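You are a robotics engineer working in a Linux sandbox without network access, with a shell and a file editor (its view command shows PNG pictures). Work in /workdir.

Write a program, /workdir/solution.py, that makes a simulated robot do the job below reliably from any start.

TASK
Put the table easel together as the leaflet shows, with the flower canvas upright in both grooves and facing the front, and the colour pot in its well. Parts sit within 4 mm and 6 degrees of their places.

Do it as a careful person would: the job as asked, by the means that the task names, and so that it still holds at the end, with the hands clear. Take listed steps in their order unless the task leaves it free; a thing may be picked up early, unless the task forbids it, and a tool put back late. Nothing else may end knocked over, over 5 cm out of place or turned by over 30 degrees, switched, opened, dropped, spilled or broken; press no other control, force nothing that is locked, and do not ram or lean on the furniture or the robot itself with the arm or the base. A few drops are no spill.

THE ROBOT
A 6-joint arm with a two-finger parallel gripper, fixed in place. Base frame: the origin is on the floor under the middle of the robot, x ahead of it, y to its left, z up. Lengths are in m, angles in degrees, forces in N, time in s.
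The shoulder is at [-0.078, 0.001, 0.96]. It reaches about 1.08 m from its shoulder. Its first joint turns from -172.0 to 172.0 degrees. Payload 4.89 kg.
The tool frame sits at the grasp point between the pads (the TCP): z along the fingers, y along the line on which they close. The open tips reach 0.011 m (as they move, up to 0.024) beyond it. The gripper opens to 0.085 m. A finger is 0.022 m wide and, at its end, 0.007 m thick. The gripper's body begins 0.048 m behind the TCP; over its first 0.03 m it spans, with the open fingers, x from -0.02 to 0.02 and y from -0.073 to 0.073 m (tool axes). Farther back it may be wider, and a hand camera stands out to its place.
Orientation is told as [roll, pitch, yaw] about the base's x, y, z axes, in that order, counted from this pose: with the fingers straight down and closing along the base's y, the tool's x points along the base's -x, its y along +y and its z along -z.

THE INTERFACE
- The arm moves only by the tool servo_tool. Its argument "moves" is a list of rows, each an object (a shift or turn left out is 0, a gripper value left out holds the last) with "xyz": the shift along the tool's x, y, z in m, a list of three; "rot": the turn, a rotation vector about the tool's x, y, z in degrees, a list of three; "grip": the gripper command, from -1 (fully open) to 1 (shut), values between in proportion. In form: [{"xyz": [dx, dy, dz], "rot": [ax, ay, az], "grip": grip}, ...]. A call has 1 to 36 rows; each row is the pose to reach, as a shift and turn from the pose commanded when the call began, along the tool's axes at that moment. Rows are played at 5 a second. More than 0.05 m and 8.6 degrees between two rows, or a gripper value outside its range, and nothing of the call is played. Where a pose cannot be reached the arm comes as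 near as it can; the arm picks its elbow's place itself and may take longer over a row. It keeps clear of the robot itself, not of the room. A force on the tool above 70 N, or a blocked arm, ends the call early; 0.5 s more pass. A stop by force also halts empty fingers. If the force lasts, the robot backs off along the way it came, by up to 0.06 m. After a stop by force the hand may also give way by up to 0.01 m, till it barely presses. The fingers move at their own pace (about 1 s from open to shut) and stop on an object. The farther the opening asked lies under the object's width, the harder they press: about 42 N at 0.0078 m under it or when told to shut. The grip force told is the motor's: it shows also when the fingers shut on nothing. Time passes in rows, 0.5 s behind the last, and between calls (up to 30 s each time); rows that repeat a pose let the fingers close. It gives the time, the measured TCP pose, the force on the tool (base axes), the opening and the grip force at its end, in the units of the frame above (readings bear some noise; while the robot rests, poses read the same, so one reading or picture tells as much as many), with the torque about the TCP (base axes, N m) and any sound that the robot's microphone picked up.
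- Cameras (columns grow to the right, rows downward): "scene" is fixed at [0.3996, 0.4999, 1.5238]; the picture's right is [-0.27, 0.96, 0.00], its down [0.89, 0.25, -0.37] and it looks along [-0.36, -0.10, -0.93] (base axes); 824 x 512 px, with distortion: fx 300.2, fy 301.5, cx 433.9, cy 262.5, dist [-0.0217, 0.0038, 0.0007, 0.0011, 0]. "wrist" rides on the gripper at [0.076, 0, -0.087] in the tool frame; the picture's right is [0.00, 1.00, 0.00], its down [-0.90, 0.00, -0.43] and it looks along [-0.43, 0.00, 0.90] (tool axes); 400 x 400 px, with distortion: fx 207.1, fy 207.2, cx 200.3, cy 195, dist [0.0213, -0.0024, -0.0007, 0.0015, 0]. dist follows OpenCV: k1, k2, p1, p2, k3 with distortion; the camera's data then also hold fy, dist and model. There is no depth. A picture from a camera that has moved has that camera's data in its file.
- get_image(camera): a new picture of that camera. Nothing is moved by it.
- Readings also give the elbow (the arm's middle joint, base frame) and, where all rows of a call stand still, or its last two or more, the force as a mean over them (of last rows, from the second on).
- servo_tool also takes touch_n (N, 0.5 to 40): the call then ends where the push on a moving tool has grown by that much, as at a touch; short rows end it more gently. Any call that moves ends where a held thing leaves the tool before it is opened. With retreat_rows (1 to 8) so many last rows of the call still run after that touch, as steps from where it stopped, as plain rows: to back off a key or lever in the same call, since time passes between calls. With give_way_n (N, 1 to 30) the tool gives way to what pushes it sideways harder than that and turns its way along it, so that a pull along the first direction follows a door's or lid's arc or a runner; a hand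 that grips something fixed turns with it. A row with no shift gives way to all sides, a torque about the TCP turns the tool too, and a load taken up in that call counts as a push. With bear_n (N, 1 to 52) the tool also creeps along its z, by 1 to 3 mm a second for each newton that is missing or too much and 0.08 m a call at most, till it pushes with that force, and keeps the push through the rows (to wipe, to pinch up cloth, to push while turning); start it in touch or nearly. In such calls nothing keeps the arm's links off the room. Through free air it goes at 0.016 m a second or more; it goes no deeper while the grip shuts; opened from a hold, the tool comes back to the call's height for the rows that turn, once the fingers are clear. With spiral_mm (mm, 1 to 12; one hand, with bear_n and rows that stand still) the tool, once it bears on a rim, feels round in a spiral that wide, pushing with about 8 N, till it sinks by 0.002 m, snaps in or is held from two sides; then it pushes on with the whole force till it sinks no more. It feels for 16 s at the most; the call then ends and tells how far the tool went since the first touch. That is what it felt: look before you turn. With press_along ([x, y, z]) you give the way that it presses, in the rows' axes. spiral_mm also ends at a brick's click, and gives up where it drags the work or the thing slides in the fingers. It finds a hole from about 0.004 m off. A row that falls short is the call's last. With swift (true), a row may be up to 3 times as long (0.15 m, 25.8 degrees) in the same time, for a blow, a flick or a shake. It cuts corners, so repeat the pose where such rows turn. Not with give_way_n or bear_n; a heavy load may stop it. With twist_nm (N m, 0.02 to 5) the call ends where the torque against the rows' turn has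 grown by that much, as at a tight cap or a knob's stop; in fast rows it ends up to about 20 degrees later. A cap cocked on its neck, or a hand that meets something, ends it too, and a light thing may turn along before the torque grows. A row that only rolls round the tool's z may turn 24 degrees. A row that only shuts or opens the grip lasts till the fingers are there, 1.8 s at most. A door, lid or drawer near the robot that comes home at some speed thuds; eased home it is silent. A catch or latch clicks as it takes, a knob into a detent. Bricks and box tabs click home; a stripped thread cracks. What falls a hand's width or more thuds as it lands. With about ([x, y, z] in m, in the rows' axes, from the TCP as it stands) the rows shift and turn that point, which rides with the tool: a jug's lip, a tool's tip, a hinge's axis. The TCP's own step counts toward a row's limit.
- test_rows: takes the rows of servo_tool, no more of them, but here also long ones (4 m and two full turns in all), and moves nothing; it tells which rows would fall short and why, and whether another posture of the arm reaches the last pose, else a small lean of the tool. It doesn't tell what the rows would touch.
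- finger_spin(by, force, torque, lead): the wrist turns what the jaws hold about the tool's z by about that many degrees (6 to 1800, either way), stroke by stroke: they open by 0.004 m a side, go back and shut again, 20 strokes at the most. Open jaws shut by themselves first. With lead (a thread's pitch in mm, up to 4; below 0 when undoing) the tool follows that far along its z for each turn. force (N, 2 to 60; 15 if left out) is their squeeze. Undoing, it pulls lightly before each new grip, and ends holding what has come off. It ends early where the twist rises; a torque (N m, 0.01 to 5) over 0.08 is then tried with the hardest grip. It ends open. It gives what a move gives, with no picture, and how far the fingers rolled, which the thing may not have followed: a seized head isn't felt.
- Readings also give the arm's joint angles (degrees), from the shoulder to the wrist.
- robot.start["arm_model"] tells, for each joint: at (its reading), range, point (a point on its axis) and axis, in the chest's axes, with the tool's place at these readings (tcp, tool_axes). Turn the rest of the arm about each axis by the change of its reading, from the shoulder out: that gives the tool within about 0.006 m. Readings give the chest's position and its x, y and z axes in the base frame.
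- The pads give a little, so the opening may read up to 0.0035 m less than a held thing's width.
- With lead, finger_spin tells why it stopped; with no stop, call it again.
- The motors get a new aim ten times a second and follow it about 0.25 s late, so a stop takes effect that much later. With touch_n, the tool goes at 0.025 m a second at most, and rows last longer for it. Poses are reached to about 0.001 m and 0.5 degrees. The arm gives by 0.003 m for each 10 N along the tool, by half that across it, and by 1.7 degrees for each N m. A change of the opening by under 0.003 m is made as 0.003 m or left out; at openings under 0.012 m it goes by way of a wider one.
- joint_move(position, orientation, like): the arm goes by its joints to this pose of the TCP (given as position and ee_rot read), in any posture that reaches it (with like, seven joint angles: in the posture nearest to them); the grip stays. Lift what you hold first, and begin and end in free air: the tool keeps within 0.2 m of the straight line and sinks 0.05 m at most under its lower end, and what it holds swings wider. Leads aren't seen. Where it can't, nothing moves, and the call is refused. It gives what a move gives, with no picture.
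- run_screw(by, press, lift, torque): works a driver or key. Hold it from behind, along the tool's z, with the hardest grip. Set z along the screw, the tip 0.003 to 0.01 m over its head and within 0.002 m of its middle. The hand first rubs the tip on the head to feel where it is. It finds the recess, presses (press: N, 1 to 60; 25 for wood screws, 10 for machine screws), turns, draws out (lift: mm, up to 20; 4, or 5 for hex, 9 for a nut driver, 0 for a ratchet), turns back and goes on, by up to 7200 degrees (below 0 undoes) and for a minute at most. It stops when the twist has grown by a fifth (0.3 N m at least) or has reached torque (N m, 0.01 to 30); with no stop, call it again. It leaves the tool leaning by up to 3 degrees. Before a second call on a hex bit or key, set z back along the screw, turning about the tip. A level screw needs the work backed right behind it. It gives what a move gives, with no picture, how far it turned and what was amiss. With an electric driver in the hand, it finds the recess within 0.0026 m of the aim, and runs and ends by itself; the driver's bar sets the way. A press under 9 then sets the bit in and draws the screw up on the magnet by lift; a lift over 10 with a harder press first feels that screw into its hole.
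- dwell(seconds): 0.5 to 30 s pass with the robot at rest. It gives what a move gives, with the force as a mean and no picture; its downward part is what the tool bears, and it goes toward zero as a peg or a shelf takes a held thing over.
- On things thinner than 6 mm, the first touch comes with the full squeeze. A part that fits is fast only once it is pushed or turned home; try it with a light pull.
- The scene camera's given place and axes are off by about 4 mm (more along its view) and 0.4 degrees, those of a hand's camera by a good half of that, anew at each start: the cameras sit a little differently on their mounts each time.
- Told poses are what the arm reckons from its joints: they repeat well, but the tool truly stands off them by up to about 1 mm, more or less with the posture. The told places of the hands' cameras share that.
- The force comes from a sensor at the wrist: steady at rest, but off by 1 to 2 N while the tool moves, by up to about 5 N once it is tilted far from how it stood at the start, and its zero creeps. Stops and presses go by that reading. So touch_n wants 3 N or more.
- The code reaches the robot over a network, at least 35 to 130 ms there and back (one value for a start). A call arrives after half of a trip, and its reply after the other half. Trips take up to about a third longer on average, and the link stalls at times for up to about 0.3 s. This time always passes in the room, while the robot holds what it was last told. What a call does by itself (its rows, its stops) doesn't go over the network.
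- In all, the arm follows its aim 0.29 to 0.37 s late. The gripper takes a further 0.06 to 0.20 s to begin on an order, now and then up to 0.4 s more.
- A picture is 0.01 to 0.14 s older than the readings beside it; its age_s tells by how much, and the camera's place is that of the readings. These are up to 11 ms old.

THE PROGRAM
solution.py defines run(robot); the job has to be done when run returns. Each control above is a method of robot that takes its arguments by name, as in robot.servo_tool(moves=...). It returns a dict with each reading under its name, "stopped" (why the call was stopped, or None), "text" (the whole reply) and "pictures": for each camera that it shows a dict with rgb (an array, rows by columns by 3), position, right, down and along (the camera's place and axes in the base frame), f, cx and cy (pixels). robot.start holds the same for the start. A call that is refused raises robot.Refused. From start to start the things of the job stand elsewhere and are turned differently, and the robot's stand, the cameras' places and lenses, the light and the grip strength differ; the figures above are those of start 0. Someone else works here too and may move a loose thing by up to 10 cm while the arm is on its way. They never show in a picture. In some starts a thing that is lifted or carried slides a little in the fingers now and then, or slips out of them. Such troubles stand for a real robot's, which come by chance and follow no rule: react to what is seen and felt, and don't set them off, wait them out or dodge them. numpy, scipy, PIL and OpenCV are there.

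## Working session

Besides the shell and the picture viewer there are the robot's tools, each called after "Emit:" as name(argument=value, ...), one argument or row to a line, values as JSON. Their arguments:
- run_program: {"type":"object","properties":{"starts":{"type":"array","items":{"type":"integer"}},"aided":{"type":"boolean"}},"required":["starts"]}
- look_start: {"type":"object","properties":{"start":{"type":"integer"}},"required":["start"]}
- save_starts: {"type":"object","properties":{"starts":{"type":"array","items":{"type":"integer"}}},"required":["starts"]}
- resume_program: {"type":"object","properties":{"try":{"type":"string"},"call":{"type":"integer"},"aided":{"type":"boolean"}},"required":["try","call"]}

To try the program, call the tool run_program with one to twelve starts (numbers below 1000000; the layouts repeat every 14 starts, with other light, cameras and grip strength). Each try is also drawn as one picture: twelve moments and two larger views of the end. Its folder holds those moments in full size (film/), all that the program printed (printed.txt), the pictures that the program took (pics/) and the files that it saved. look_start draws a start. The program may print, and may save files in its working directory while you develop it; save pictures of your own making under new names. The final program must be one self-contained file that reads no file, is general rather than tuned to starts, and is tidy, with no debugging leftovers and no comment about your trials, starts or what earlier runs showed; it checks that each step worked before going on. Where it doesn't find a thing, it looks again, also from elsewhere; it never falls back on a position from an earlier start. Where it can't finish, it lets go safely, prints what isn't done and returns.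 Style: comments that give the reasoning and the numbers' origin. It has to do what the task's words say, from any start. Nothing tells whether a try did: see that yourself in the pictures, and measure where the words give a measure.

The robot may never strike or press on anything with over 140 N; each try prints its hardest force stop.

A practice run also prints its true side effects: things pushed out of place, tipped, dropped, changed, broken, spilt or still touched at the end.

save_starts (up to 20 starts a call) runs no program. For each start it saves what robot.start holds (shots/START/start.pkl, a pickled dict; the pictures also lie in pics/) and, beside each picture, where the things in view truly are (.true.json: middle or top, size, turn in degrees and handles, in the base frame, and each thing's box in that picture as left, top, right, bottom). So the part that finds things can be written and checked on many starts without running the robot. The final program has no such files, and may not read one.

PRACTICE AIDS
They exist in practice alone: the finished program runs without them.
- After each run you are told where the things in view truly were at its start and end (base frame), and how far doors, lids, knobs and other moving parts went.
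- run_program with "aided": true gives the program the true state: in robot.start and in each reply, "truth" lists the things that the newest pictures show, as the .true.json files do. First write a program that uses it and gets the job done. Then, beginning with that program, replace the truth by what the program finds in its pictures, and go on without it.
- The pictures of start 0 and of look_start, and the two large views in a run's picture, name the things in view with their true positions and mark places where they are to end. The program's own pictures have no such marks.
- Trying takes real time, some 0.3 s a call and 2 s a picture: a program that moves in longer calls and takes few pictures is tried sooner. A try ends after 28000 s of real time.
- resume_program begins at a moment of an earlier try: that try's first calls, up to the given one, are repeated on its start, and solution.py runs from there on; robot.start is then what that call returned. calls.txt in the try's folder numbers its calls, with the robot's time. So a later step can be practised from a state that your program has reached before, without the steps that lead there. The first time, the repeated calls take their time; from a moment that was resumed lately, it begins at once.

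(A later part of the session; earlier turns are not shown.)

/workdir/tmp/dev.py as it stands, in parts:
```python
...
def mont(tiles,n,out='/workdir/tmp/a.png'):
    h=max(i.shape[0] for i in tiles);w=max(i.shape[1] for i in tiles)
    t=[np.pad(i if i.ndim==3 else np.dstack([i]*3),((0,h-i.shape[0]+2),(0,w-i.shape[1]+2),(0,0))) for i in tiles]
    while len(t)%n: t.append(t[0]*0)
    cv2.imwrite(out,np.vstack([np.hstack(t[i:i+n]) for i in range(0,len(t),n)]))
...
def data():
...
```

```bash
cd /workdir && cat src/c_vision.py src/d_fit.py
```

```text
# ----------------------------------------------------------------------------
# Pictures
# ----------------------------------------------------------------------------

def camera_frame(picture):
    axes = np.array([picture["right"], picture["down"], picture["along"]]).T
    return frame(picture["position"], Rotation.from_matrix(axes).as_matrix())


class Shot:
    """A picture freed of its lens distortion, with the place it was taken from."""

    def __init__(self, picture, camera, tool=None, gap=None):
        self.camera, self.tool, self.gap = camera, tool, gap
        self.focal = np.array([picture["f"], picture.get("fy", picture["f"])])
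        self.centre = np.array([picture["cx"], picture["cy"]])
        self.size = np.array(picture["rgb"].shape[1::-1])
        matrix = np.array([[self.focal[0], 0, self.centre[0]], [0, self.focal[1], self.centre[1]], [0, 0, 1]])
        maps = cv2.initUndistortRectifyMap(matrix, np.array(picture.get("dist", np.zeros(5))), None, matrix,
                                           tuple(self.size), cv2.CV_32FC1)
        self.rgb = cv2.remap(np.asarray(picture["rgb"], np.float32), *maps, cv2.INTER_CUBIC,
                             borderMode=cv2.BORDER_REPLICATE).clip(0, 255)
        # In logarithms, brightness and colour cast are mere offsets.
        self.log = np.log(cv2.GaussianBlur(self.rgb, (0, 0), 0.7) + 6)

    @property
    def eye(self):
        return self.camera[:3, 3]

    def project(self, points):
        local = apply(inverse(self.camera), points)
        return local[..., :2] / np.maximum(local[..., 2:], 1e-4) * self.focal + self.centre

    def sees(self, points, others=(), border=5):
        """Which points lie in the picture, hidden neither by the hand nor by the other (shape, pose)s."""
        pixels = self.project(points)
        seen = ((pixels > border) & (pixels < self.size - 1 - border)).all(-1)
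        covers = [(shape, pose, -0.7 * MM) for shape, pose in others]
        if self.tool is not None:
            covers.append((hand(self.gap)[0], self.tool, 1 * MM))
        for shape, pose, margin in covers:
            back = inverse(pose)
            seen[seen] = ~shape.hides(apply(back, points[seen]), apply(back, self.eye), margin)
        return seen

    def sample(self, image, points):
        pixels = self.project(points).clip(-1, 1e4).astype(np.float32)
        return cv2.remap(image, pixels[..., 0], pixels[..., 1], cv2.INTER_LINEAR, borderMode=cv2.BORDER_REPLICATE)


def ramp(values, low, high):
    return np.clip((values - low) / (high - low), 0, 1).astype(np.float32)


def warmth(shot):
    """Red over blue: about 0.7 higher on the pine board than on the grey table or the floor."""
    warm = shot.log[..., 0] - shot.log[..., 2]
    return ramp(warm - np.percentile(warm[shot.log[..., 1] > np.log(60)], 25), 0.15, 0.5)


def board_colour(shots, board):
    points = Chart(board, 0.3, 0.13, 0.01).points
    return np.median(np.vstack([shot.sample(shot.log, points)[shot.sees(points)] for shot in shots]), axis=0)


def likeness(shot, white_point, material):
    """How much each pixel looks like the material (0 to 1), judged against the board's colour.

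    Typical (red, blue, light) from hand-camera pictures: board (0, 0, 0), table (-0.25, 0.37, -0.2),
    beech (0.13, -0.13, -0.45), walnut (0.15, 0.03, -0.7), knob (0.95, 0.3, -1.1),
    pot lid (-0.16, 0.32, -0.8), canvas (-0.09, 0.22, -0.15).
    """
    colour = shot.log - white_point
    light = colour[..., 1]
    red, blue = colour[..., 0] - light, colour[..., 2] - light
    scarlet = ramp(red, 0.4, 0.65)
    off_line = red + 0.62 * blue  # the board, the table and their blends all have this near 0
    if material == "red":
        return scarlet
    if material == "walnut":
        return ramp(off_line, 0.06, 0.12) * ramp(blue, 0.34, 0.24) * ramp(light, -0.15, -0.4) * (1 - scarlet)
    if material == "beech":
        return ramp(blue, -0.02, -0.08) * ramp(off_line, 0.16, 0.1)
    if material == "pot":
        return ramp(blue, 0.1, 0.22) * ramp(red, -0.24, -0.2) * ramp(light, -0.2, -0.5) * (1 - scarlet)
    return ramp(blue, 0.06, 0.14) * ramp(red, -0.23, -0.18) * ramp(light, -0.9, -0.6)


# ----------------------------------------------------------------------------
# Coarse search: pictures are laid flat on a level plane and matched with footprints
# ----------------------------------------------------------------------------

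class Chart:
    """A level grid of square cells round the origin of a frame."""

    def __init__(self, pose, half_x, half_y, cell):
        self.pose, self.cell = pose, cell
        xs, ys = (np.arange(-round(half / cell), round(half / cell) + 1) * cell for half in (half_x, half_y))
        self.local = np.stack([*np.meshgrid(xs, ys), np.zeros((len(ys), len(xs)))], -1)
        self.points = apply(pose, self.local)

    def paint(self, shots, feature, others=()):
        """The feature's mean over the shots in each cell, and the number of shots that see the cell."""
        total, count = np.zeros((2, *self.points.shape[:2]), np.float32)
        for shot in shots:
            seen = shot.sees(self.points, others)
            total += seen * shot.sample(feature(shot), self.points)
            count += seen
        return total / np.maximum(count, 1), count

    def match(self, values, known, footprint, radius, band, yaws):
        """The best score in each cell, and its yaw: how much more of the feature lies on the
        footprint than in a band round it. Unseen cells count for half a miss."""
        stamp = Chart(np.eye(4), radius + band, radius + band, self.cell).local
        best, best_yaw = np.full(values.shape, -np.inf), np.zeros(values.shape)
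        signed = np.where(known, values - 0.5, 0).astype(np.float32)
        for yaw in yaws:
            inside = footprint(apply(turn(Z, -yaw), stamp))
            around = ~inside & (ndimage.distance_transform_edt(~inside) * self.cell <= band)
            kernel = inside / inside.sum() - around / around.sum()
            score = cv2.filter2D(signed, -1, kernel.astype(np.float32), borderType=cv2.BORDER_CONSTANT)
            best_yaw[score > best] = yaw
            best = np.maximum(best, score)
        return best, best_yaw

    def peaks(self, score, yaw, count, spacing):
        """The highest local maxima as (score, pose)."""
        top = np.argwhere(score == ndimage.maximum_filter(score, 2 * round(spacing / self.cell) + 1))
        top = sorted(map(tuple, top), key=lambda cell: -score[cell])[:count]
        return [(score[cell], self.pose @ frame(self.local[cell]) @ turn(Z, yaw[cell])) for cell in top]


def guess_board(shots):
    """The likeliest place of the work board within the arm's reach, as (score, pose)."""
    chart = Chart(shift(z=USUAL_BOARD_HEIGHT), 1.2, 1.2, 0.01)
    values, count = chart.paint(shots, warmth)
    score, yaw = chart.match(values, count > 0, lambda points: BOARD.distance(points - 4 * MM * Z) < 0,
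                             BOARD.radius, 0.025, range(0, 180, 3))
    score, pose = chart.peaks(score, yaw, 1, 0.1)[0]
    # The board is laid out for whoever stands in front of it.
    return score, pose if pose[:2, 1] @ pose[:2, 3] > 0 else pose @ turn(Z, 180)


# ----------------------------------------------------------------------------
# Fine fit: a model's edges are pulled onto the edges in the pictures
# ----------------------------------------------------------------------------

class Edges:
    """A model's visible edge points in one shot, with the picture's edge strength across each."""

    STEP = 0.25  # px between samples

    def __init__(self, shot, shape, pose, others, reach):
        points, tangents = shape.edges(apply(inverse(pose), shot.eye))
        points, tangents = apply(pose, points), tangents @ pose[:3, :3].T
        seen = shot.sees(points, others)
        self.share = seen.mean() if len(seen) else 0.0
        self.points, tangents = points[seen], tangents[seen]
        pixels = shot.project(self.points)
        run = shot.project(self.points + 0.01 * MM * tangents) - pixels
        along = unit(run)
        across = along[:, ::-1] * [1, -1]
        # Points that crowd within a pixel tell no more than one would.
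        self.weight = np.minimum(np.linalg.norm(run, axis=1) * shape.spacing / (0.01 * MM) / 2, 1)
        # How many pixels each point moves across its edge for a metre's shift in the room.
        local, pull = apply(inverse(shot.camera), self.points), across * shot.focal
        self.slope = (np.c_[pull, -(pull * local[:, :2]).sum(1) / local[:, 2]] / local[:, 2:]) @ shot.camera[:3, :3].T
        self.reach = reach
        self.offsets = np.arange(-reach - 1.5, reach + 1.6, self.STEP)
        self.strength = np.zeros((len(pixels), len(self.offsets)))
        if len(pixels):
            line = pixels[:, None] + self.offsets[:, None] * across[:, None]
            colours = sum(cv2.remap(shot.rgb, (line + k * along[:, None]).astype(np.float32), None, cv2.INTER_CUBIC,
                                    borderMode=cv2.BORDER_REPLICATE) for k in (-1, 0, 1)) / 3
            change = np.linalg.norm(ndimage.gaussian_filter1d(colours, 2.0, axis=1, order=1), axis=2) / self.STEP
            # Contrast against the local brightness, so that dark wood counts like pale wood.
            self.strength = change / (colours.mean((1, 2))[:, None] + 60)

    def jacobian(self, pivot):
        """Pixels across the edge for a small shift along and turn about the pivot's axes."""
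        axes = pivot[:3, :3]
        return np.c_[self.slope @ axes, np.cross(self.points - pivot[:3, 3], self.slope) @ axes]

    def nearest(self):
        """For each point the offset of the likeliest picture edge, and how clear that edge is (0 to 1)."""
        strength, inner = self.strength, self.strength[:, 6:-6]
        peak = np.pad(inner * ((inner >= strength[:, 5:-7]) & (inner > strength[:, 7:-5])), ((0, 0), (6, 6)))
        k = (peak * np.exp(-(self.offsets / self.reach) ** 2)).argmax(1).clip(1, len(self.offsets) - 2)
        rows = np.arange(len(k))
        before, top, after = (strength[rows, k + d] for d in (-1, 0, 1))
        between = (0.5 * (before - after) / np.minimum(before - 2 * top + after, -1e-9)).clip(-1, 1)
        # Wood grain and sensor noise stay below a contrast of about 0.015 a pixel.
        return self.offsets[k] + between * self.STEP, ramp(peak[rows, k], 0.015, 0.06)

    def normal_equations(self, jacobian):
        offset, clearness = self.nearest()
        weight = self.weight * clearness / (1 + (offset / (0.4 * self.reach)) ** 2)
        return jacobian.T @ (jacobian * weight[:, None]), jacobian.T @ (weight * offset)

    def support(self, shifts):
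        """How much edge the points would lie on after each of these shifts (columns, in px)."""
        edge = ndimage.gaussian_filter1d(np.minimum(self.strength, 0.12), 2.0, axis=1)
        edge -= edge.mean(1, keepdims=True)
        edge[:, [0, -1]] = 0
        k = np.rint((shifts - self.offsets[0]) / self.STEP).astype(int).clip(0, len(self.offsets) - 1)
        return self.weight @ np.take_along_axis(edge, k, 1)

    def agreement(self):
        """The share of the points that lie on a picture edge."""
        offset, clearness = self.nearest()
        return float(self.weight @ (np.sqrt(clearness) * (np.abs(offset) < 1)) / (self.weight.sum() + 3))


def spread(shift_mm, turn_degrees):
    """How far off a guess may be along and about three axes."""
    return np.r_[np.broadcast_to(shift_mm, 3) * MM, np.radians(np.broadcast_to(turn_degrees, 3))]


def fit(shape, guess, shots, doubt, others=(), pivot=None):
    """The pose near the guess that suits the shots best, and its agreement with each of them.

    The doubt is the guess's spread in the pivot's axes; by default the room's, at the shape's middle.
    """
    pivot = frame(apply(guess, shape.middle)) if pivot is None else pivot

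    def moved(step):
        return pivot @ twist(step) @ inverse(pivot) @ guess

    # Random trials first, drawn ever closer round the best one: near edges would trap a plain descent.
    step, random = np.zeros(6), np.random.default_rng(0)
    for scale in (1.0, 0.4):
        sights = [Edges(shot, shape, moved(step), others, 4 + 10 * scale) for shot in shots]
        jacobians = [sight.jacobian(pivot) for sight in sights]
        best = np.zeros(6)
        for narrowing, count in ((1, 1200), (0.35, 400), (0.12, 200)):
            trials = np.vstack([best, best + random.normal(size=(count, 6)) * doubt * scale * narrowing])
            score = sum(sight.support(jacobian @ trials.T) for sight, jacobian in zip(sights, jacobians))
            best = trials[np.argmax(score - 0.01 * (((step + trials) / doubt) ** 2).sum(1))]
        step += best
    for reach in (2.5, 2, 1.5, 1.5, 1.5):
        # The errors along one edge are alike, so that each point counts only as one with 1.5 px of noise.
        hessian, gradient = np.diag((1.5 / doubt) ** 2), -step * (1.5 / doubt) ** 2
        for shot in shots:
            sight = Edges(shot, shape, moved(step), others, reach)
            h, g = sight.normal_equations(sight.jacobian(pivot))
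            hessian, gradient = hessian + h, gradient + g
        step += np.linalg.solve(hessian, gradient)
    return moved(step), [Edges(shot, shape, moved(step), others, 1.5).agreement() for shot in shots]


def calibrate(shots, mount, shape, pose, others):
    """The camera's true place on the hand and a still thing's pose, from shots taken all round it."""
    doubt = np.r_[spread(4, 0.4), spread(20, (0.05, 0.05, 3))]
    step, pivot = np.zeros(12), frame(pose[:3, 3])
    # Each shot is fitted by itself first, as the mount's error shifts the thing differently in each.
    poses = [fit(shape, pose, [shot], spread(5, (0.3, 0.3, 1.5)), others)[0] for shot in shots]
    sights = [Edges(shot, shape, own, others, 1.5) for shot, own in zip(shots, poses)]
    for round_ in range(6):
        placed = pivot @ twist(step[6:]) @ inverse(pivot) @ pose
        hessian, gradient = np.diag((1.5 / doubt) ** 2), -step * (1.5 / doubt) ** 2
        for k, shot in enumerate(shots):
            sight = sights[k] if round_ == 0 else Edges(shot, shape, placed, others, 2 if round_ < 3 else 1.5)
            jacobian = np.c_[-sight.jacobian(shot.camera), sight.jacobian(pivot)]
            h, g = sight.normal_equations(jacobian)
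            if round_ == 0:
                g = g + h[:, 6:] @ untwist(inverse(pivot) @ poses[k] @ inverse(pose) @ pivot)
            hessian, gradient = hessian + h, gradient + g
        step += np.linalg.solve(hessian, gradient)
        for shot in shots:
            shot.camera = shot.tool @ mount @ twist(step[:6])
    return mount @ twist(step[:6]), pivot @ twist(step[6:]) @ inverse(pivot) @ pose
```

```bash
cd /workdir && cat src/e_arm.py src/f_parts.py src/g_room.py
```

```text
# ----------------------------------------------------------------------------
# The arm
# ----------------------------------------------------------------------------

DOWN = frame(axes=np.diag([-1.0, 1.0, -1.0]))  # the tool's axes at roll, pitch and yaw 0
FULL_OPENING = 85 * MM
ROWS_PER_CALL = 36


def lean(tool):
    """By how many degrees the fingers point away from straight down."""
    return angle(tool[:3, 2], -Z)


def swing_and_yaw(tool):
    """A tool's axes as a turn about the vertical (degrees), followed by a lean (rotation vector)."""
    plumb = upended(tool, -Z)
    return untwist(tool @ inverse(plumb))[3:], heading(plumb @ DOWN)


def between(a, b, step, step_degrees, yaw_change=None):
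    """Evenly spaced tool poses from just after a up to b."""
    (swing_a, yaw_a), (swing_b, yaw_b) = swing_and_yaw(a), swing_and_yaw(b)
    yaw = (yaw_b - yaw_a + 180) % 360 - 180
    if yaw_change is not None:
        yaw += 360 * round((yaw_change - yaw) / 360)
    turned = abs(yaw) + np.degrees(np.linalg.norm(swing_b - swing_a))
    count = max(1, int(np.ceil(max(apart(a, b) / step, turned / step_degrees) - 1e-6)))
    return [twist(np.r_[a[:3, 3] + t * (b - a)[:3, 3], swing_a + t * (swing_b - swing_a)])
            @ turn(Z, yaw_a + t * yaw) @ DOWN for t in np.arange(1, count + 1) / count]


Posture = collections.namedtuple("Posture", "base elbow roll links")


class Arm:
    """The robot's controls in terms of absolute tool poses."""

    def __init__(self, robot):
        self.robot = robot
        self._read(robot.start)
        self.aim = self.tool
        self.told_mount = inverse(self.tool) @ camera_frame(robot.start["pictures"]["wrist"])
        self.mount = self.told_mount
        # The link lengths, from the joints' axes. The list's third entry is no real joint.
        model = robot.start["arm_model"]
        point, axis = np.array(model["point"]), np.array(model["axis"])
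        self.limits = np.array(model["range"], float)
        self.shoulder = point[0] + robot.start["chest position"]
        self.upper, self.fore = (np.linalg.norm(np.cross(axis[1], point[b] - point[a])) for a, b in ((1, 3), (3, 4)))
        self.sideways = abs(axis[1] @ (point[5] - point[0]))
        self.wrist = abs(axis[5] @ (point[6] - point[5]))
        self.hand_length = abs(axis[6] @ (model["tcp"] - point[5]))

    def _read(self, reply):
        axes = Rotation.from_euler("xyz", reply["ee_rot"], degrees=True).as_matrix()
        self.tool = frame(reply["position"], axes) @ DOWN
        self.gap, self.force = reply["finger_gap"], np.array(reply["wrist_force"])

    def posture(self, tool):
        """The joints (degrees) with the elbow up and points along the wrist, or None if out of reach."""
        pointing = tool[:3, 2]
        wrist = tool[:3, 3] - self.hand_length * pointing
        out = wrist - self.shoulder
        if np.hypot(*out[:2]) < 2 * self.sideways:
            return None
        base = np.arctan2(out[1], out[0]) - np.arcsin(self.sideways / np.hypot(*out[:2]))
        ahead = np.array([np.cos(base), np.sin(base), 0])
        left = np.cross(Z, ahead)
        dip = np.arctan2(-pointing[2], pointing @ ahead)
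        across = np.sin(dip) * ahead + np.cos(dip) * Z
        inner = wrist - self.wrist * across
        far, high = (inner - self.shoulder) @ ahead, (inner - self.shoulder)[2]
        cosine = (far ** 2 + high ** 2 - self.upper ** 2 - self.fore ** 2) / (2 * self.upper * self.fore)
        elbow = np.arccos(np.clip(cosine, -1, 1))
        upper = np.arctan2(far, high) - np.arctan2(self.fore * np.sin(elbow), self.upper + self.fore * np.cos(elbow))
        roll = np.arctan2(np.cross(-across, tool[:3, 0]) @ pointing, -across @ tool[:3, 0])
        joints = np.degrees([base, upper, 0, elbow, upper + elbow + np.pi / 2 - dip, np.arccos(pointing @ left), roll])
        # Some degrees are kept in hand at each limit, and more where the arm would lose a freedom.
        spare = np.array([5, 5, -1, 12, 5, 20, 4])
        if (joints < self.limits[:, 0] + spare).any() or (joints > self.limits[:, 1] - spare).any() or joints[5] < 25:
            return None
        forearm = inner - self.sideways * left
        back = np.sin(upper + elbow) * ahead + np.cos(upper + elbow) * Z
        links = [wrist, wrist + 0.05 * pointing, inner, forearm] + [forearm - d * back for d in (0.07, 0.14, 0.21)]
        return Posture(joints[0], joints[3], joints[6], np.array(links))

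    def play(self, poses, **options):
        """Goes through the poses, a row each. Returns why the robot stopped early, or None."""
        for first in range(0, len(poses), ROWS_PER_CALL):
            batch = poses[first:first + ROWS_PER_CALL]
            steps = [untwist(inverse(self.aim) @ pose) for pose in batch]
            reply = self.robot.servo_tool(
                moves=[{"xyz": s[:3].tolist(), "rot": np.degrees(s[3:]).tolist()} for s in steps], **options)
            self._read(reply)
            self._track_aim([self.aim] + batch, reply, options)
            if reply["stopped"]:
                return reply["stopped"]
            if "bear_n" not in options and apart(self.tool, batch[-1]) > 8 * MM:
                return "the arm fell short"
        return None

    def _track_aim(self, poses, reply, options):
        """Rows count from the commanded pose. Keeping track of it spares each move the last one's error."""
        if "on the row's line" in reply["text"] and set(options) == {"touch_n"}:
            line = [pose for a, b in zip(poses, poses[1:]) for pose in between(a, b, 0.2 * MM, 1)]
            self.aim = min(line, key=lambda pose: apart(pose, self.tool))
        elif reply["stopped"] or set(options) - {"touch_n"} or "now the measured" in reply["text"]:
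            self.aim = self.tool
        else:
            error = untwist(inverse(poses[-1]) @ self.tool)
            astray = np.linalg.norm(error[:3]) > 4 * MM or np.linalg.norm(error[3:]) > np.radians(2)
            self.aim = poses[-1] @ twist(error * (1 if astray else 0.1))

    def glide(self, target, step=20 * MM):
        """A straight move; the last row is repeated so that the arm has settled when it ends."""
        return self.play(between(self.aim, target, step, 6) + [target])

    def creep(self, target, touch, step=4 * MM):
        """A slow straight move that ends at a touch of that many newtons."""
        return self.play(between(self.aim, target, step, 1.5), touch_n=touch)

    def grip(self, opening):
        command = float(np.clip(1 - 2 * opening / FULL_OPENING, -1, 1))
        self._read(self.robot.servo_tool(moves=[{"grip": command}]))

    def rest(self):
        self._read(self.robot.dwell(seconds=0.5))

    def shoot(self):
        picture = self.robot.get_image(camera="wrist")["pictures"]["wrist"]
        # The camera's axes are told more finely than the tool's angles.
        tool = frame(self.tool[:3, 3], (camera_frame(picture) @ inverse(self.told_mount))[:3, :3])
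        return Shot(picture, tool @ self.mount, tool, self.gap)

    def scene(self):
        picture = self.robot.get_image(camera="scene")["pictures"]["scene"]
        return Shot(picture, camera_frame(picture))


# ----------------------------------------------------------------------------
# The loose parts: how each is held and where it goes
# ----------------------------------------------------------------------------

Grasp = collections.namedtuple("Grasp", "cost tool width")  # tool: the tool's pose in the part's frame


def pinches(width, spots, tilts, depths, flips=(0,), closing=0):
    """Grasps from the part's top that close along its y axis, turned by `closing` about its z.

    The hand tilts about the closing line, and its tips reach a depth (mm) past a spot (mm).
    The first spot, depth and flip are the best ones.
    """
    return sorted((Grasp(0.7 * ((i + 1) // 2) + 0.8 * j + 0.3 * k,
                         frame(np.array(spot) * MM) @ turn(Z, closing) @ turn(Y, tilt) @ turn(Z, flip) @ DOWN
                         @ shift(z=depth * MM - fingertip(width * MM)), width * MM)
                   for (i, spot), tilt, (j, depth), (k, flip)
                   in itertools.product(enumerate(spots), tilts, enumerate(depths), enumerate(flips))),
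                  key=lambda grasp: grasp.cost)


@dataclasses.dataclass(eq=False)
class Part:
    name: str
    shape: Shape
    material: str
    rests: list      # which of its axes may point up while it lies loose
    spins: int       # how many turns about its z look alike; 24 stands for a round part
    grasps: list
    height: float    # of its seat above the foot's underside
    entry: float     # how far above the seat it first meets its holes, groove or well
    pose: np.ndarray = None
    side: int = 0    # -1 or 1 for the left or the right post and its knob
    seated: bool = False

    @property
    def middle(self):
        return apply(self.pose, self.shape.middle)


def make_kit():
    """The loose parts in the leaflet's order."""
    leans, any_tilt = range(-45, 46, 15), range(-120, 121, 15)

    def post(side):
        return Part("post", POST, "beech", [X], 24, pinches(12, [(0, 0, 148)], any_tilt, (16, 8, 3, -2, -5)),
                    6 * MM, 30 * MM, side=side)

    def knob(side):
        spots = [(0, 0, 10), (5, 0, 10), (-5, 0, 10)]
        return Part("knob", KNOB, "red", [Z, X], 24, pinches(24, spots, any_tilt, (6, 3, 0)),
                    162 * MM, 14 * MM, side=side)

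    # The ledge is pinched by its well: held by its rails, the camera would come down on a post.
    ledge = Part("ledge", LEDGE, "walnut", [Z], 1, pinches(40, [(0, -40.5, 9)], [0], [3], (0, 180), closing=-90),
                 36 * MM, 140 * MM)
    spots = [(x, 0, 74) for x in (0, 20, -20, 40, -40)]
    canvas = Part("canvas", CANVAS, "canvas", [Z], 1, pinches(12, spots, leans, (14, 6), (0, 180)), 50 * MM, 6 * MM)
    spots = [(x, 0, 12) for x in (0, 20, -20, 40, -40)]
    bar = Part("clamp bar", BAR, "walnut", [Z], 2, pinches(28, spots, leans, (9, 6, 3)), 134 * MM, 36 * MM)
    pot = Part("colour pot", POT, "pot", [Z, X], 24, pinches(31, [(0, 0, 20)], any_tilt, (6, 3, 0)),
               41 * MM, 7.5 * MM)
    return [post(1), post(-1), ledge, canvas, bar, knob(1), knob(-1), pot]


# ----------------------------------------------------------------------------
# What stands where, and how the hand gets round it
# ----------------------------------------------------------------------------

TRAVEL_MARGIN = 18 * MM  # kept free round the hand and its load on the way, as the arm rounds corners
FLOOR_MARGIN = 1.5 * MM  # fingertips may come this near to the board or the table
LINK_RADIUS = 55 * MM    # the wrist's housings and the forearm


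class Room:
    def __init__(self, arm):
        self.arm = arm
        self.board = None
        self.holders = {}  # shape: pose, for the foot and the two stands
        self.parts = []

    def things(self, *without):
        """The holders and the parts whose places are known, as (shape, pose)."""
        return ([(shape, pose) for shape, pose in self.holders.items() if shape not in without]
                + [(part.shape, part.pose) for part in self.parts if part.pose is not None and part not in without])

    def floor_gap(self, points):
        local = apply(inverse(self.board), points)
        return np.minimum(BOARD.distance(local), TABLE.distance(local)).min()

    def gap(self, points, *without):
        """The least distance from the points to anything but the floor, up to 0.1 m."""
        least = min(0.1, BACKGROUND.distance(apply(inverse(self.board), points)).min())
        for shape, pose in self.things(*without):
            local = apply(inverse(pose), points)
            local = local[((local - shape.middle) ** 2).sum(1) < (shape.radius + max(least, 0)) ** 2]
            if len(local):
                least = min(least, shape.distance(local).min())
        return least

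    def body_points(self, tool, opening, load=None):
        """Points all over the hand and its load, a (shape, pose in the tool frame)."""
        points = hand(opening)[1].skin
        if load is not None:
            points = np.vstack([points, apply(load[1], load[0].skin)])
        return apply(tool, points)

    def reachable(self, tool):
        """The posture for this tool pose, if there is one that keeps the wrist off everything."""
        posture = self.arm.posture(tool)
        if posture is None or min(self.gap(posture.links), self.floor_gap(posture.links)) < LINK_RADIUS + 10 * MM:
            return None
        return posture

    def clearance(self, tool, opening, load=None):
        points = self.body_points(tool, opening, load)
        return min(self.gap(points), self.floor_gap(points))

    def raised(self, tool, height):
        """The tool lifted to the height, and drawn in toward the shoulder as far as the reach demands."""
        if height <= tool[2, 3]:
            return tool
        inward = unit((self.arm.shoulder - tool[:3, 3]) * [1, 1, 0])
        for pull in np.arange(0, 0.16, 0.01):
            lifted = frame((height - tool[2, 3]) * Z + pull * inward) @ tool
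            if self.arm.posture(lifted):
                break
        return lifted

    def route(self, start, end, opening, load=None):
        """Rows from start to end over the lowest arch that is free, or None."""
        postures = [self.arm.posture(start), self.arm.posture(end)]
        # The wrist can't roll right round, which decides the way that the hand turns.
        yaw_change = None if None in postures else np.diff([p.base - p.roll for p in postures])[0]
        near_start, near_end = (min(TRAVEL_MARGIN, self.clearance(tool, opening, load)) - 2 * MM
                                for tool in (start, end))
        step = 30 * MM if load else 45 * MM
        lowest = min(start[2, 3], end[2, 3])
        for height in np.arange(lowest, self.board[2, 3] + 0.48, 0.02):
            up, over = self.raised(start, height), self.raised(end, height)
            middle = between(up, over, step, 7.5, yaw_change)
            short = apart(start, end) < 40 * MM and len(middle) < 4
            legs = [(middle, min(near_start, near_end) if short else TRAVEL_MARGIN - 2 * MM)]
            legs = [(between(start, up, step, 7.5), near_start)] * (up is not start) + legs
            legs += [(between(over, end, step, 7.5), near_end)] * (over is not end)
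            if all(self.reachable(tool) and self.clearance(tool, opening, load) >= margin
                   for rows, margin in legs for tool in rows):
                # A repeated row at each corner lets the lagging arm catch up.
                return [tool for rows, _ in legs for tool in rows + rows[-1:]]
        return None

    def viewpoints(self, target, distance, yaw=None, slant=0):
        """Tool poses that show the target just beyond the fingertips, those most like the wish first.

        The yaw is the bearing of the view; by default it looks away from the robot.
        """
        if yaw is None:
            yaw = np.degrees(np.arctan2(*(target - self.arm.shoulder)[1::-1]))
        # The part of the picture that the fingers leave free lies 13 degrees off the tool's axis.
        spot = self.arm.mount[:3, 3] + distance * turn(Y, -13)[:3, 2]
        changes = itertools.product(range(-180, 180, 15), (-15, 0, 15, 30, 45))
        for swing, tilt in sorted(changes, key=lambda c: abs(c[0]) / 3 + abs(c[1] - slant)):
            yield frame(target) @ turn(Z, yaw + swing) @ turn(Y, -tilt) @ DOWN @ frame(-spot)
```

```bash
cd /workdir && cat src/h_find.py src/h_plan.py src/j_job.py tmp/hook.py tmp/dev.py tmp/t9.py
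```

```text
Sighting = collections.namedtuple("Sighting", "score pose edges fill")


class Finder:
    """Finds parts in shots."""

    def __init__(self, room, white_point):
        self.room, self.white_point = room, white_point

    def fill(self, part, pose, shots, others):
        """The share of the part's outline that has its colour, in the shot where it is least."""
        points, shares = apply(pose, part.shape.core), []
        for shot in shots:
            seen = shot.sees(points, others)
            if seen.mean() > 0.4:
                shares.append(shot.sample(likeness(shot, self.white_point, part.material), points[seen][None]).mean())
        return min(shares, default=0.0)

    def judge(self, part, guess, shots, doubt):
        others = self.room.things(part)
        shots = [shot for shot in shots if shot.sees(apply(guess, part.shape.core), others).mean() > 0.4]
        if not shots:
            return Sighting(0.0, guess, 0.0, 0.0)
        pose, agreement = fit(part.shape, guess, shots, doubt, others)
        edges, fill = np.mean(agreement), self.fill(part, pose, shots, others)
        return Sighting(edges * fill, pose, edges, fill)

    def lay(self, part, place, rest):
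        """The part at rest at this place, on the board or the table, and how far off that may be."""
        pose = frame(place[:3, 3] * [1, 1, 0] + self.room.board[2, 3] * Z) @ turn(Z, heading(place)) @ rest
        local = apply(inverse(self.room.board) @ pose, part.shape.core) * [1, 1, 0]
        share = (BOARD.distance(local - 4 * MM * Z) < 0).mean()
        if share > 0.7 or share == 0:
            return shift(z=0 if share else BOARD.boxes[0, 2, 0]) @ pose, spread((5, 5, 0.7), (0.3, 0.3, 6))
        return shift(z=-3 * MM) @ pose, spread((5, 5, 3), (4, 4, 6))  # astride the board's edge

    def search(self, part, shots, centre, half_x, half_y):
        """The best sighting of the part in this stretch of the table, however it rests."""
        board, others, found = self.room.board, self.room.things(part), []
        for up in part.rests:
            rest = part.shape.resting(up)
            height = apply(rest, part.shape.corners)[:, 2].max()
            level = max(height / 2, height - 15 * MM)
            chart = Chart(frame(centre * [1, 1, 0] + (board[2, 3] + level - 3 * MM) * Z, board[:3, :3]),
                          half_x, half_y, 2.5 * MM)
            values, count = chart.paint(shots, lambda shot: likeness(shot, self.white_point, part.material), others)
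            known = (count > 0) & (BACKGROUND.distance(apply(inverse(board), chart.points)) > -10 * MM)

            def footprint(points):
                return np.any([part.shape.distance(apply(inverse(rest), points + z * Z)) < 0
                               for z in np.linspace(2 * MM, height - 2 * MM, 3)], axis=0)

            upright = abs(up @ Z) > 0.9
            yaws = [0] if upright and part.spins > 2 else range(0, 360, 6 if part.shape.radius > 0.05 else 30)
            score, yaw = chart.match(values, known, footprint, part.shape.radius, 10 * MM, yaws)
            for value, place in chart.peaks(score, yaw, 2, 0.02):
                if value > 0.2:
                    for flip in (0,) if upright else (0, 180):
                        guess, doubt = self.lay(part, place @ turn(Z, flip), rest)
                        found.append(self.judge(part, guess, shots, doubt))
        return sorted(found, key=lambda sighting: -sighting.score)


# ----------------------------------------------------------------------------
# Choosing grasps
# ----------------------------------------------------------------------------

MAX_LEAN = 50        # degrees; further over, the hand's body comes too near the table
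STANDOFF = 55 * MM   # the fingers come in and leave along their own axis for this far

Hold = collections.namedtuple("Hold", "cost grasp tool opening")
Transfer = collections.namedtuple("Transfer", "cost take put")


class Planner:
    def __init__(self, room):
        self.room = room

    def leeway(self, part, tool, grasp, opening, rise):
        """The hand's least clearance while it comes in open, and while it carries the part `rise` upward."""
        room, least = self.room, np.inf
        stations = [(tool @ shift(z=-back), opening) for back in np.linspace(0, STANDOFF, 4)]
        stations += [(shift(z=up) @ tool, grasp.width) for up in np.linspace(0, rise, 2 + int(rise / 0.03))]
        for station, width in stations:
            points = room.body_points(station, width)
            if room.floor_gap(points) < FLOOR_MARGIN or not room.reachable(station):
                return 0.0
            least = min(least, room.gap(points, part))
            if least < 1 * MM:
                break
        return least

    def hold(self, part, grasp, pose, rise, spare, limit=np.inf):
        """The best way to have the hand in this grasp with the part at this pose, or None.

        `spare` lists by how much the fingers might open beyond the part's width, the most first.
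        """
        options = []
        for spin in np.arange(part.spins) * 360 / part.spins:
            tool = pose @ turn(Z, spin) @ grasp.tool
            posture = lean(tool) < MAX_LEAN and abs(tool[2, 1]) < 0.1 and self.room.arm.posture(tool)
            if posture:
                # Upright is best, with the wrist's roll near its middle and the elbow far from straight.
                cost = (lean(tool) / 25) ** 2 + (posture.roll / 150) ** 2 + 2 * ramp(posture.elbow, 35, 14)
                options += [(cost + 0.7 * k, tool, grasp.width + extra) for k, extra in enumerate(spare)]
        best = None
        for cost, tool, opening in sorted(options, key=lambda option: option[0]):
            if cost >= limit:
                break
            leeway = self.leeway(part, tool, grasp, opening, rise)
            cost += 5 * ramp(leeway, 7 * MM, 1 * MM)
            if leeway >= 1 * MM and cost < limit:
                best, limit = Hold(cost, grasp, tool, opening), cost
        return best

    def take(self, part, grasp, pose, limit=np.inf):
        return self.hold(part, grasp, pose, 40 * MM, (26 * MM, 12 * MM), limit)

    def put(self, part, grasp, pose, rise, limit=np.inf):
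        return self.hold(part, grasp, pose, rise + 15 * MM, (14 * MM, 8 * MM), limit)

    def transfer(self, part, start, goal, rise, grasps=None, limit=np.inf):
        """The best single grasp that takes the part from the start to the goal, or None."""
        best = None

        def least_cost(grasp):
            return grasp.cost + (lean(goal @ grasp.tool) / 25) ** 2

        for grasp in sorted(part.grasps if grasps is None else grasps, key=least_cost):
            take = least_cost(grasp) < limit and self.take(part, grasp, start, limit - least_cost(grasp))
            put = take and self.put(part, grasp, goal, rise, limit - grasp.cost - take.cost)
            if put:
                limit = grasp.cost + take.cost + put.cost
                best = Transfer(limit, take, put)
        return best

    def free_places(self, part):
        """For each free spot in the board's front half, the part's possible resting poses there."""
        room = self.room
        spots = [shift(x, y) for x in np.arange(-0.25, 0.26, 0.05) for y in (-0.05, -0.09, -0.01)]
        for spot in sorted(spots, key=lambda spot: np.hypot(*((room.board @ spot)[:2, 3] - part.middle[:2] * 0.8))):
            poses = []
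            for up in part.rests if part.shape is not POST else [X]:
                yaws = [0] if up is Z and part.spins > 2 else range(0, 360, 30)
                poses += [room.board @ spot @ turn(Z, yaw) @ part.shape.resting(up) for yaw in yaws]
            yield [pose for pose in poses if room.gap(apply(pose, part.shape.skin), part) > 25 * MM
                   and (np.abs(apply(inverse(room.board) @ pose, part.shape.corners)[:, :2]) < (0.32, 0.14)).all()]

    def stopover(self, part, start, goal):
        """Where to set the part down so that a second grasp gets it to the goal, as (pose, first transfer)."""
        firsts = [grasp for grasp in part.grasps if self.take(part, grasp, start)]
        seconds = [grasp for grasp in part.grasps if lean(goal @ grasp.tool) < MAX_LEAN]
        for poses in self.free_places(part) if firsts else ():
            best, limit = None, np.inf
            for pose in poses:
                first = self.transfer(part, start, pose, 0, firsts, limit)
                second = first and self.transfer(part, pose, goal, part.entry, seconds, limit - first.cost)
                if second:
                    best, limit = (pose, first), first.cost + second.cost
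            if best:
                return best
        return None


class Job:
    def __init__(self, robot):
        self.robot = robot
        self.arm = Arm(robot)
        self.room = Room(self.arm)

    def load(self):
        return None

    def travel(self, tool):
        rows = self.room.route(self.arm.aim, tool, self.arm.gap, self.load())
        if rows is None:
            raise Trouble("found no free way for the hand")
        stopped = self.arm.play(rows)
        if stopped:
            raise Trouble(stopped)

    def look(self, target, distance, yaw=None, slant=0):
        for tool in self.room.viewpoints(target, distance, yaw, slant):
            if self.room.reachable(tool) and self.room.clearance(tool, self.arm.gap) > TRAVEL_MARGIN + 10 * MM:
                self.travel(tool)
                return self.arm.shoot()
        raise Trouble("found no place to look from")

    def survey(self):
        return [self.look(apply(self.room.board, [x, 0.02, 0]), 0.42, heading(self.room.board) + 90)
                for x in (-0.27, 0, 0.24)]

    def collect(self):
        arm, room = self.arm, self.room
        P = self.robot.start["pictures"]
        shots = [Shot(P["scene"], camera_frame(P["scene"])), Shot(P["wrist"], camera_frame(P["wrist"]), arm.tool, arm.gap)]
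        score, room.board = guess_board(shots)
        room.holders = {Shape([slab(400, -200, 200, 0, 190)], spacing=500): room.board}
        shots = self.survey()
        score, board = guess_board(shots)
        room.board, agree = fit(BOARD, board, shots, spread((8, 8, 4), (0.1, 0.1, 2)))
        print(score, untwist(board), untwist(room.board), agree)
        foot, agree = fit(FOOT, room.board @ FOOT_ON_BOARD, shots, spread((5, 5, 1), (0.1, 0.1, 2)))
        print(untwist(foot), agree)
        room.holders = {FOOT: foot, Shape([slab(63, -20, 20, 0, 175)], spacing=500): room.board @ POST_STAND_ON_BOARD,
                        Shape([slab(63, -20, 20, 0, 95)], spacing=500): room.board @ CANVAS_STAND_ON_BOARD}
        top = apply(foot, [0, 0, 0.036])
        shots = [self.look(top, d, heading(foot) + yaw, slant) for d, yaw, slant in
                 ((0.17, 90, 0), (0.2, 0, 15), (0.33, -90, 0), (0.17, -90, -15), (0.2, 180, 0), (0.25, 90, 30))]
        mount, foot = calibrate(shots, arm.mount, FOOT, foot, [])
        print(untwist(inverse(arm.mount) @ mount) * 1000, untwist(foot) * 1000)
        arm.mount = mount
        for x, y in ((-0.2, -0.08), (-0.2, 0.15), (0, -0.09), (0.24, 0.065), (0.25, -0.09)):
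            self.look(apply(room.board, [x, y, 0.01]), 0.27)


def run(robot):
    Job(robot).collect()


_plain_run = run
def run(robot):
    import pickle, time, builtins
    global print
    log = [("start", {}, robot.start)]
    trace = open("trace.txt", "w")
    def note(*a):
        builtins.print(*a, file=trace, flush=True)
    def loud(*a):
        note("!!", *a); builtins.print(*a)
    print = loud
    globals()["note"] = note
    class Spy:
        start, Refused = robot.start, robot.Refused
        def __getattr__(self, name):
            def call(**k):
                r = getattr(robot, name)(**k)
                log.append((name, k, r))
                if name != "get_image":
                    m = k.get("moves", [{}])
                    note("   #%d %s t=%.1f n=%d %s p=%s r=%s F=%s gap=%s %s" % (len(log) - 1, name[:5], r["clock"], len(m), {a: b for a, b in k.items() if a != "moves"} or ("grip" if "grip" in m[0] else ""), r["position"], r["ee_rot"], r["wrist_force"], r["finger_gap"], (r["stopped"] or "")[:70]), " ".join(l[:150] for l in r["text"].split("\n") if "sound" in l or "heard" in l or "out of reach" in l))
                else:
                    note("   #%d picture %d" % (len(log) - 1, sum(l[0] == "get_image" for l in log)))
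                    globals()["TRUTH"] = r.get("truth")
                return r
            return call
    np.set_printoptions(precision=1, suppress=True, linewidth=200)
    try:
        _plain_run(Spy())
    finally:
        pickle.dump(log, open("log.pkl", "wb"))
        note("cpu", time.process_time())
import glob,pickle,json,time,sys,os
for f in sorted(glob.glob('/workdir/src/[a-y]_*.py')): exec(compile(open(f).read(),f,'exec'))
np.set_printoptions(precision=3,suppress=True,linewidth=200)
def ori(e): return Rotation.from_euler('xyz',e,degrees=True).as_matrix()@np.diag([-1.,1,-1])
class Replay:
    """Feeds a logged try back to the program."""
    class Refused(Exception): pass
    def __init__(s,run):
        s.log=pickle.load(open(f'/workdir/runs/{run}/log.pkl','rb'));s.start=s.log[0][2];s.k=0
    def __getattr__(s,name):
        def call(**kw):
            s.k+=1
            if s.k>=len(s.log): raise StopIteration('log ended')
            n,k,r=s.log[s.k]
            if n!=name: raise StopIteration(f'diverged at {s.k}: {name} vs {n}')
            return r
        return call
def shots_of(run):
    R=Replay(run);arm=Arm(R);out=[]
    while R.k+1<len(R.log):
        n,k,r=R.log[R.k+1]
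        if n=='get_image':
            s=arm.shoot() if k['camera']=='wrist' else arm.scene();s.truth=r.get('truth');s.call=R.k;out.append(s)
        else: R.k+=1;arm._read(r)
    return arm,out
def draw(shot,items,z=2,crop=None):
    im=cv2.resize(shot.rgb[...,::-1].astype(np.uint8),None,fx=z,fy=z,interpolation=cv2.INTER_CUBIC);uvs=[]
    for shape,pose,*c in items:
        P=apply(pose,shape.edges(apply(inverse(pose),shot.eye))[0]);uv=shot.project(P[shot.sees(P)]);uvs.append(uv)
        for u in (uv+.5)*z-.5: cv2.circle(im,tuple(u.round().astype(int).tolist()),0 if z<3 else 1,c[0] if c else (255,255,0),-1)
    if crop:
        m=((np.vstack(uvs).min(0)+np.vstack(uvs).max(0))/2*z).astype(int) if sum(map(len,uvs)) else np.array([200*z]*2);im=np.pad(im,((crop,crop),(crop,crop),(0,0)))[m[1]+crop//2:m[1]+crop//2+crop,m[0]+crop//2:m[0]+crop//2+crop]
    return im
def mont(tiles,n,out='/workdir/tmp/a.png'):
    h=max(i.shape[0] for i in tiles);w=max(i.shape[1] for i in tiles)
    t=[np.pad(i if i.ndim==3 else np.dstack([i]*3),((0,h-i.shape[0]+2),(0,w-i.shape[1]+2),(0,0))) for i in tiles]
    while len(t)%n: t.append(t[0]*0)
    cv2.imwrite(out,np.vstack([np.hstack(t[i:i+n]) for i in range(0,len(t),n)]))
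RUNS=['010_start0']+['011_start%d'%n for n in (15,16,17,18,47,20,21,22,23,24,25,26)]
SH={'post':POST,'knob':KNOB,'ledge':LEDGE,'canvas':CANVAS,'bar':BAR,'pot':POT}
def true_pose(t):
    sh=SH[t['name'].split()[-1]];P=frame(t['centre'])@turn(Z,t['yaw'])
    if t['tilt']>60: P=P@turn(X,90)
    elif t['tilt']>5: P=P@turn(Y,-t['tilt'])
    return sh,P@frame(-sh.middle)
def data():
    D={}
    if os.path.exists('/workdir/tmp/mounts.pkl'): M=pickle.load(open('/workdir/tmp/mounts.pkl','rb'))
    else: M={}
    for run in RUNS:
        arm,S=shots_of(run);T={}
        for s in S:
            for t in s.truth:
                if 'yaw' in t: T[(t['name'],tuple(t['centre']))]=t
        b=[t for t in T.values() if 'board' in t['name']][0];B=frame([*b['centre'][:2],.749])
        if run not in M: M[run]=calibrate(S[3:9],arm.mount,FOOT,B@FOOT_ON_BOARD,[])[0]
        for s in S: s.camera=s.tool@M[run]
        D[run]=(S,[t for t in T.values() if t['name'].split()[-1] in SH],B)
    pickle.dump(M,open('/workdir/tmp/mounts.pkl','wb'))
    return D
exec(open('tmp/dev.py').read())
np.set_printoptions(precision=1)
D=data()
for run,(S,T,B) in D.items():
    room=Room(Arm(Replay(run)));room.board=B;foot=B@FOOT_ON_BOARD;room.holders={FOOT:foot,POST_STAND:B@POST_STAND_ON_BOARD,CANVAS_STAND:B@CANVAS_STAND_ON_BOARD}
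    room.parts=make_kit();TT=list(T);pl=Planner(room)
    for p in room.parts:
        t=[t for t in TT if t['name'].split()[-1]==p.name.split()[-1]][0];TT.remove(t);p.pose=true_pose(t)[1]
        if t['tilt']>60:
            sg=1 if (p.pose[:3,2]@(t['centre']-B[:3,3]))>0 else -1
            p.pose=frame(t['centre'])@turn(Z,heading(frame(axes=np.c_[sg*p.pose[:3,2],Y,Z]))+180)@frame(axes=KNOB.resting(X)[:3,:3])@frame(-KNOB.middle)
        elif t['tilt']>5: p.pose=frame(t['centre'])@turn(Z,t['yaw'])@frame(-p.shape.middle)
    line=run[4:]
    def goal(p): return foot@shift(p.side*PITCH,-.0405*(p.shape is POT),p.height)
    def d(tr): return 'c%.1f l%d/%d o%d'%(tr.cost,lean(tr.take.tool),lean(tr.put.tool),(tr.take.opening-tr.take.grasp.width)*1000)
    for p in [k for k in room.parts if k.shape is KNOB and k.pose[2,2]<.5]+room.parts:
        t0=time.time();tr=pl.transfer(p,p.pose,goal(p),p.entry);early=not room.parts[0].seated and p.shape is KNOB
        line+=' | '+p.name[-4:]+' '
        if not tr:
            so=pl.stopover(p,p.pose,goal(p))
            if so: p.pose=so[0];line+='VIA%s %s '%(np.round(apply(inverse(B),p.middle)[:2]*1000),d(so[1]));tr=pl.transfer(p,p.pose,goal(p),p.entry)
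        line+=(d(tr) if tr else 'NONE')+(' %.0fs'%(time.time()-t0) if time.time()-t0>1.5 else '')
        if not early: p.pose=goal(p);p.seated=True
    print(line)
```

View /workdir/start0/pics/000_scene.png

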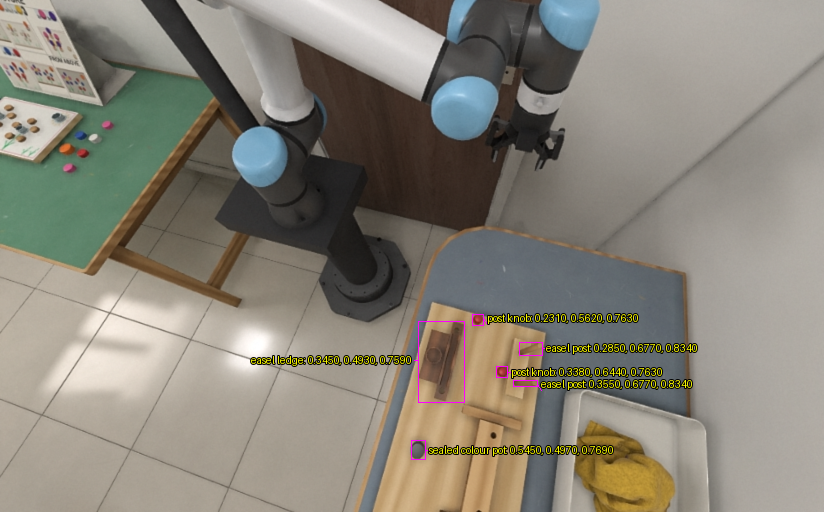

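```bash
cd /workdir && ls runs/011_start16 runs/011_start16/pics | head -60; cat runs/011_start16/trace.txt | head -20; cat > tmp/t10.py <<'E'
exec(open('tmp/dev.py').read())
D=data()
S,T,B=D['011_start16']
mont([cv2.resize(s.rgb[...,::-1].astype(np.uint8),None,fx=1.2,fy=1.2) for s in S[:3]+S[11:14]],3)
for t in T: print(t['name'],t['centre'],t['yaw'],t['tilt'])
E
python3 tmp/t10.py
```

```text
runs/011_start16:
calls.txt
film
film.png
log.pkl
pics
printed.txt
solution.py

runs/011_start16/pics:
000_scene.json
000_scene.png
000_wrist.json
000_wrist.png
002_wrist.json
002_wrist.png
005_wrist.json
005_wrist.png
007_wrist.json
007_wrist.png
010_wrist.json
010_wrist.png
012_wrist.json
012_wrist.png
015_wrist.json
015_wrist.png
017_wrist.json
017_wrist.png
021_wrist.json
021_wrist.png
024_wrist.json
024_wrist.png
026_wrist.json
026_wrist.png
029_wrist.json
029_wrist.png
031_wrist.json
031_wrist.png
034_wrist.json
034_wrist.png
036_wrist.json
036_wrist.png
easel post [0.255, 0.677, 0.834] 0.0 0
post knob [0.152, 0.73, 0.763] 147.0 0
easel post [0.185, 0.677, 0.834] 0.0 0
post knob [0.289, 0.76, 0.752] 174.0 90
easel ledge [0.245, 0.493, 0.759] 0.0 0
flower canvas [0.685, 0.652, 0.794] -90.0 0
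clamp bar [0.785, 0.643, 0.757] 116.0 11
sealed colour pot [0.425, 0.482, 0.769] -77.0 0cat: runs/011_start16/trace.txt: No such file or directory
```

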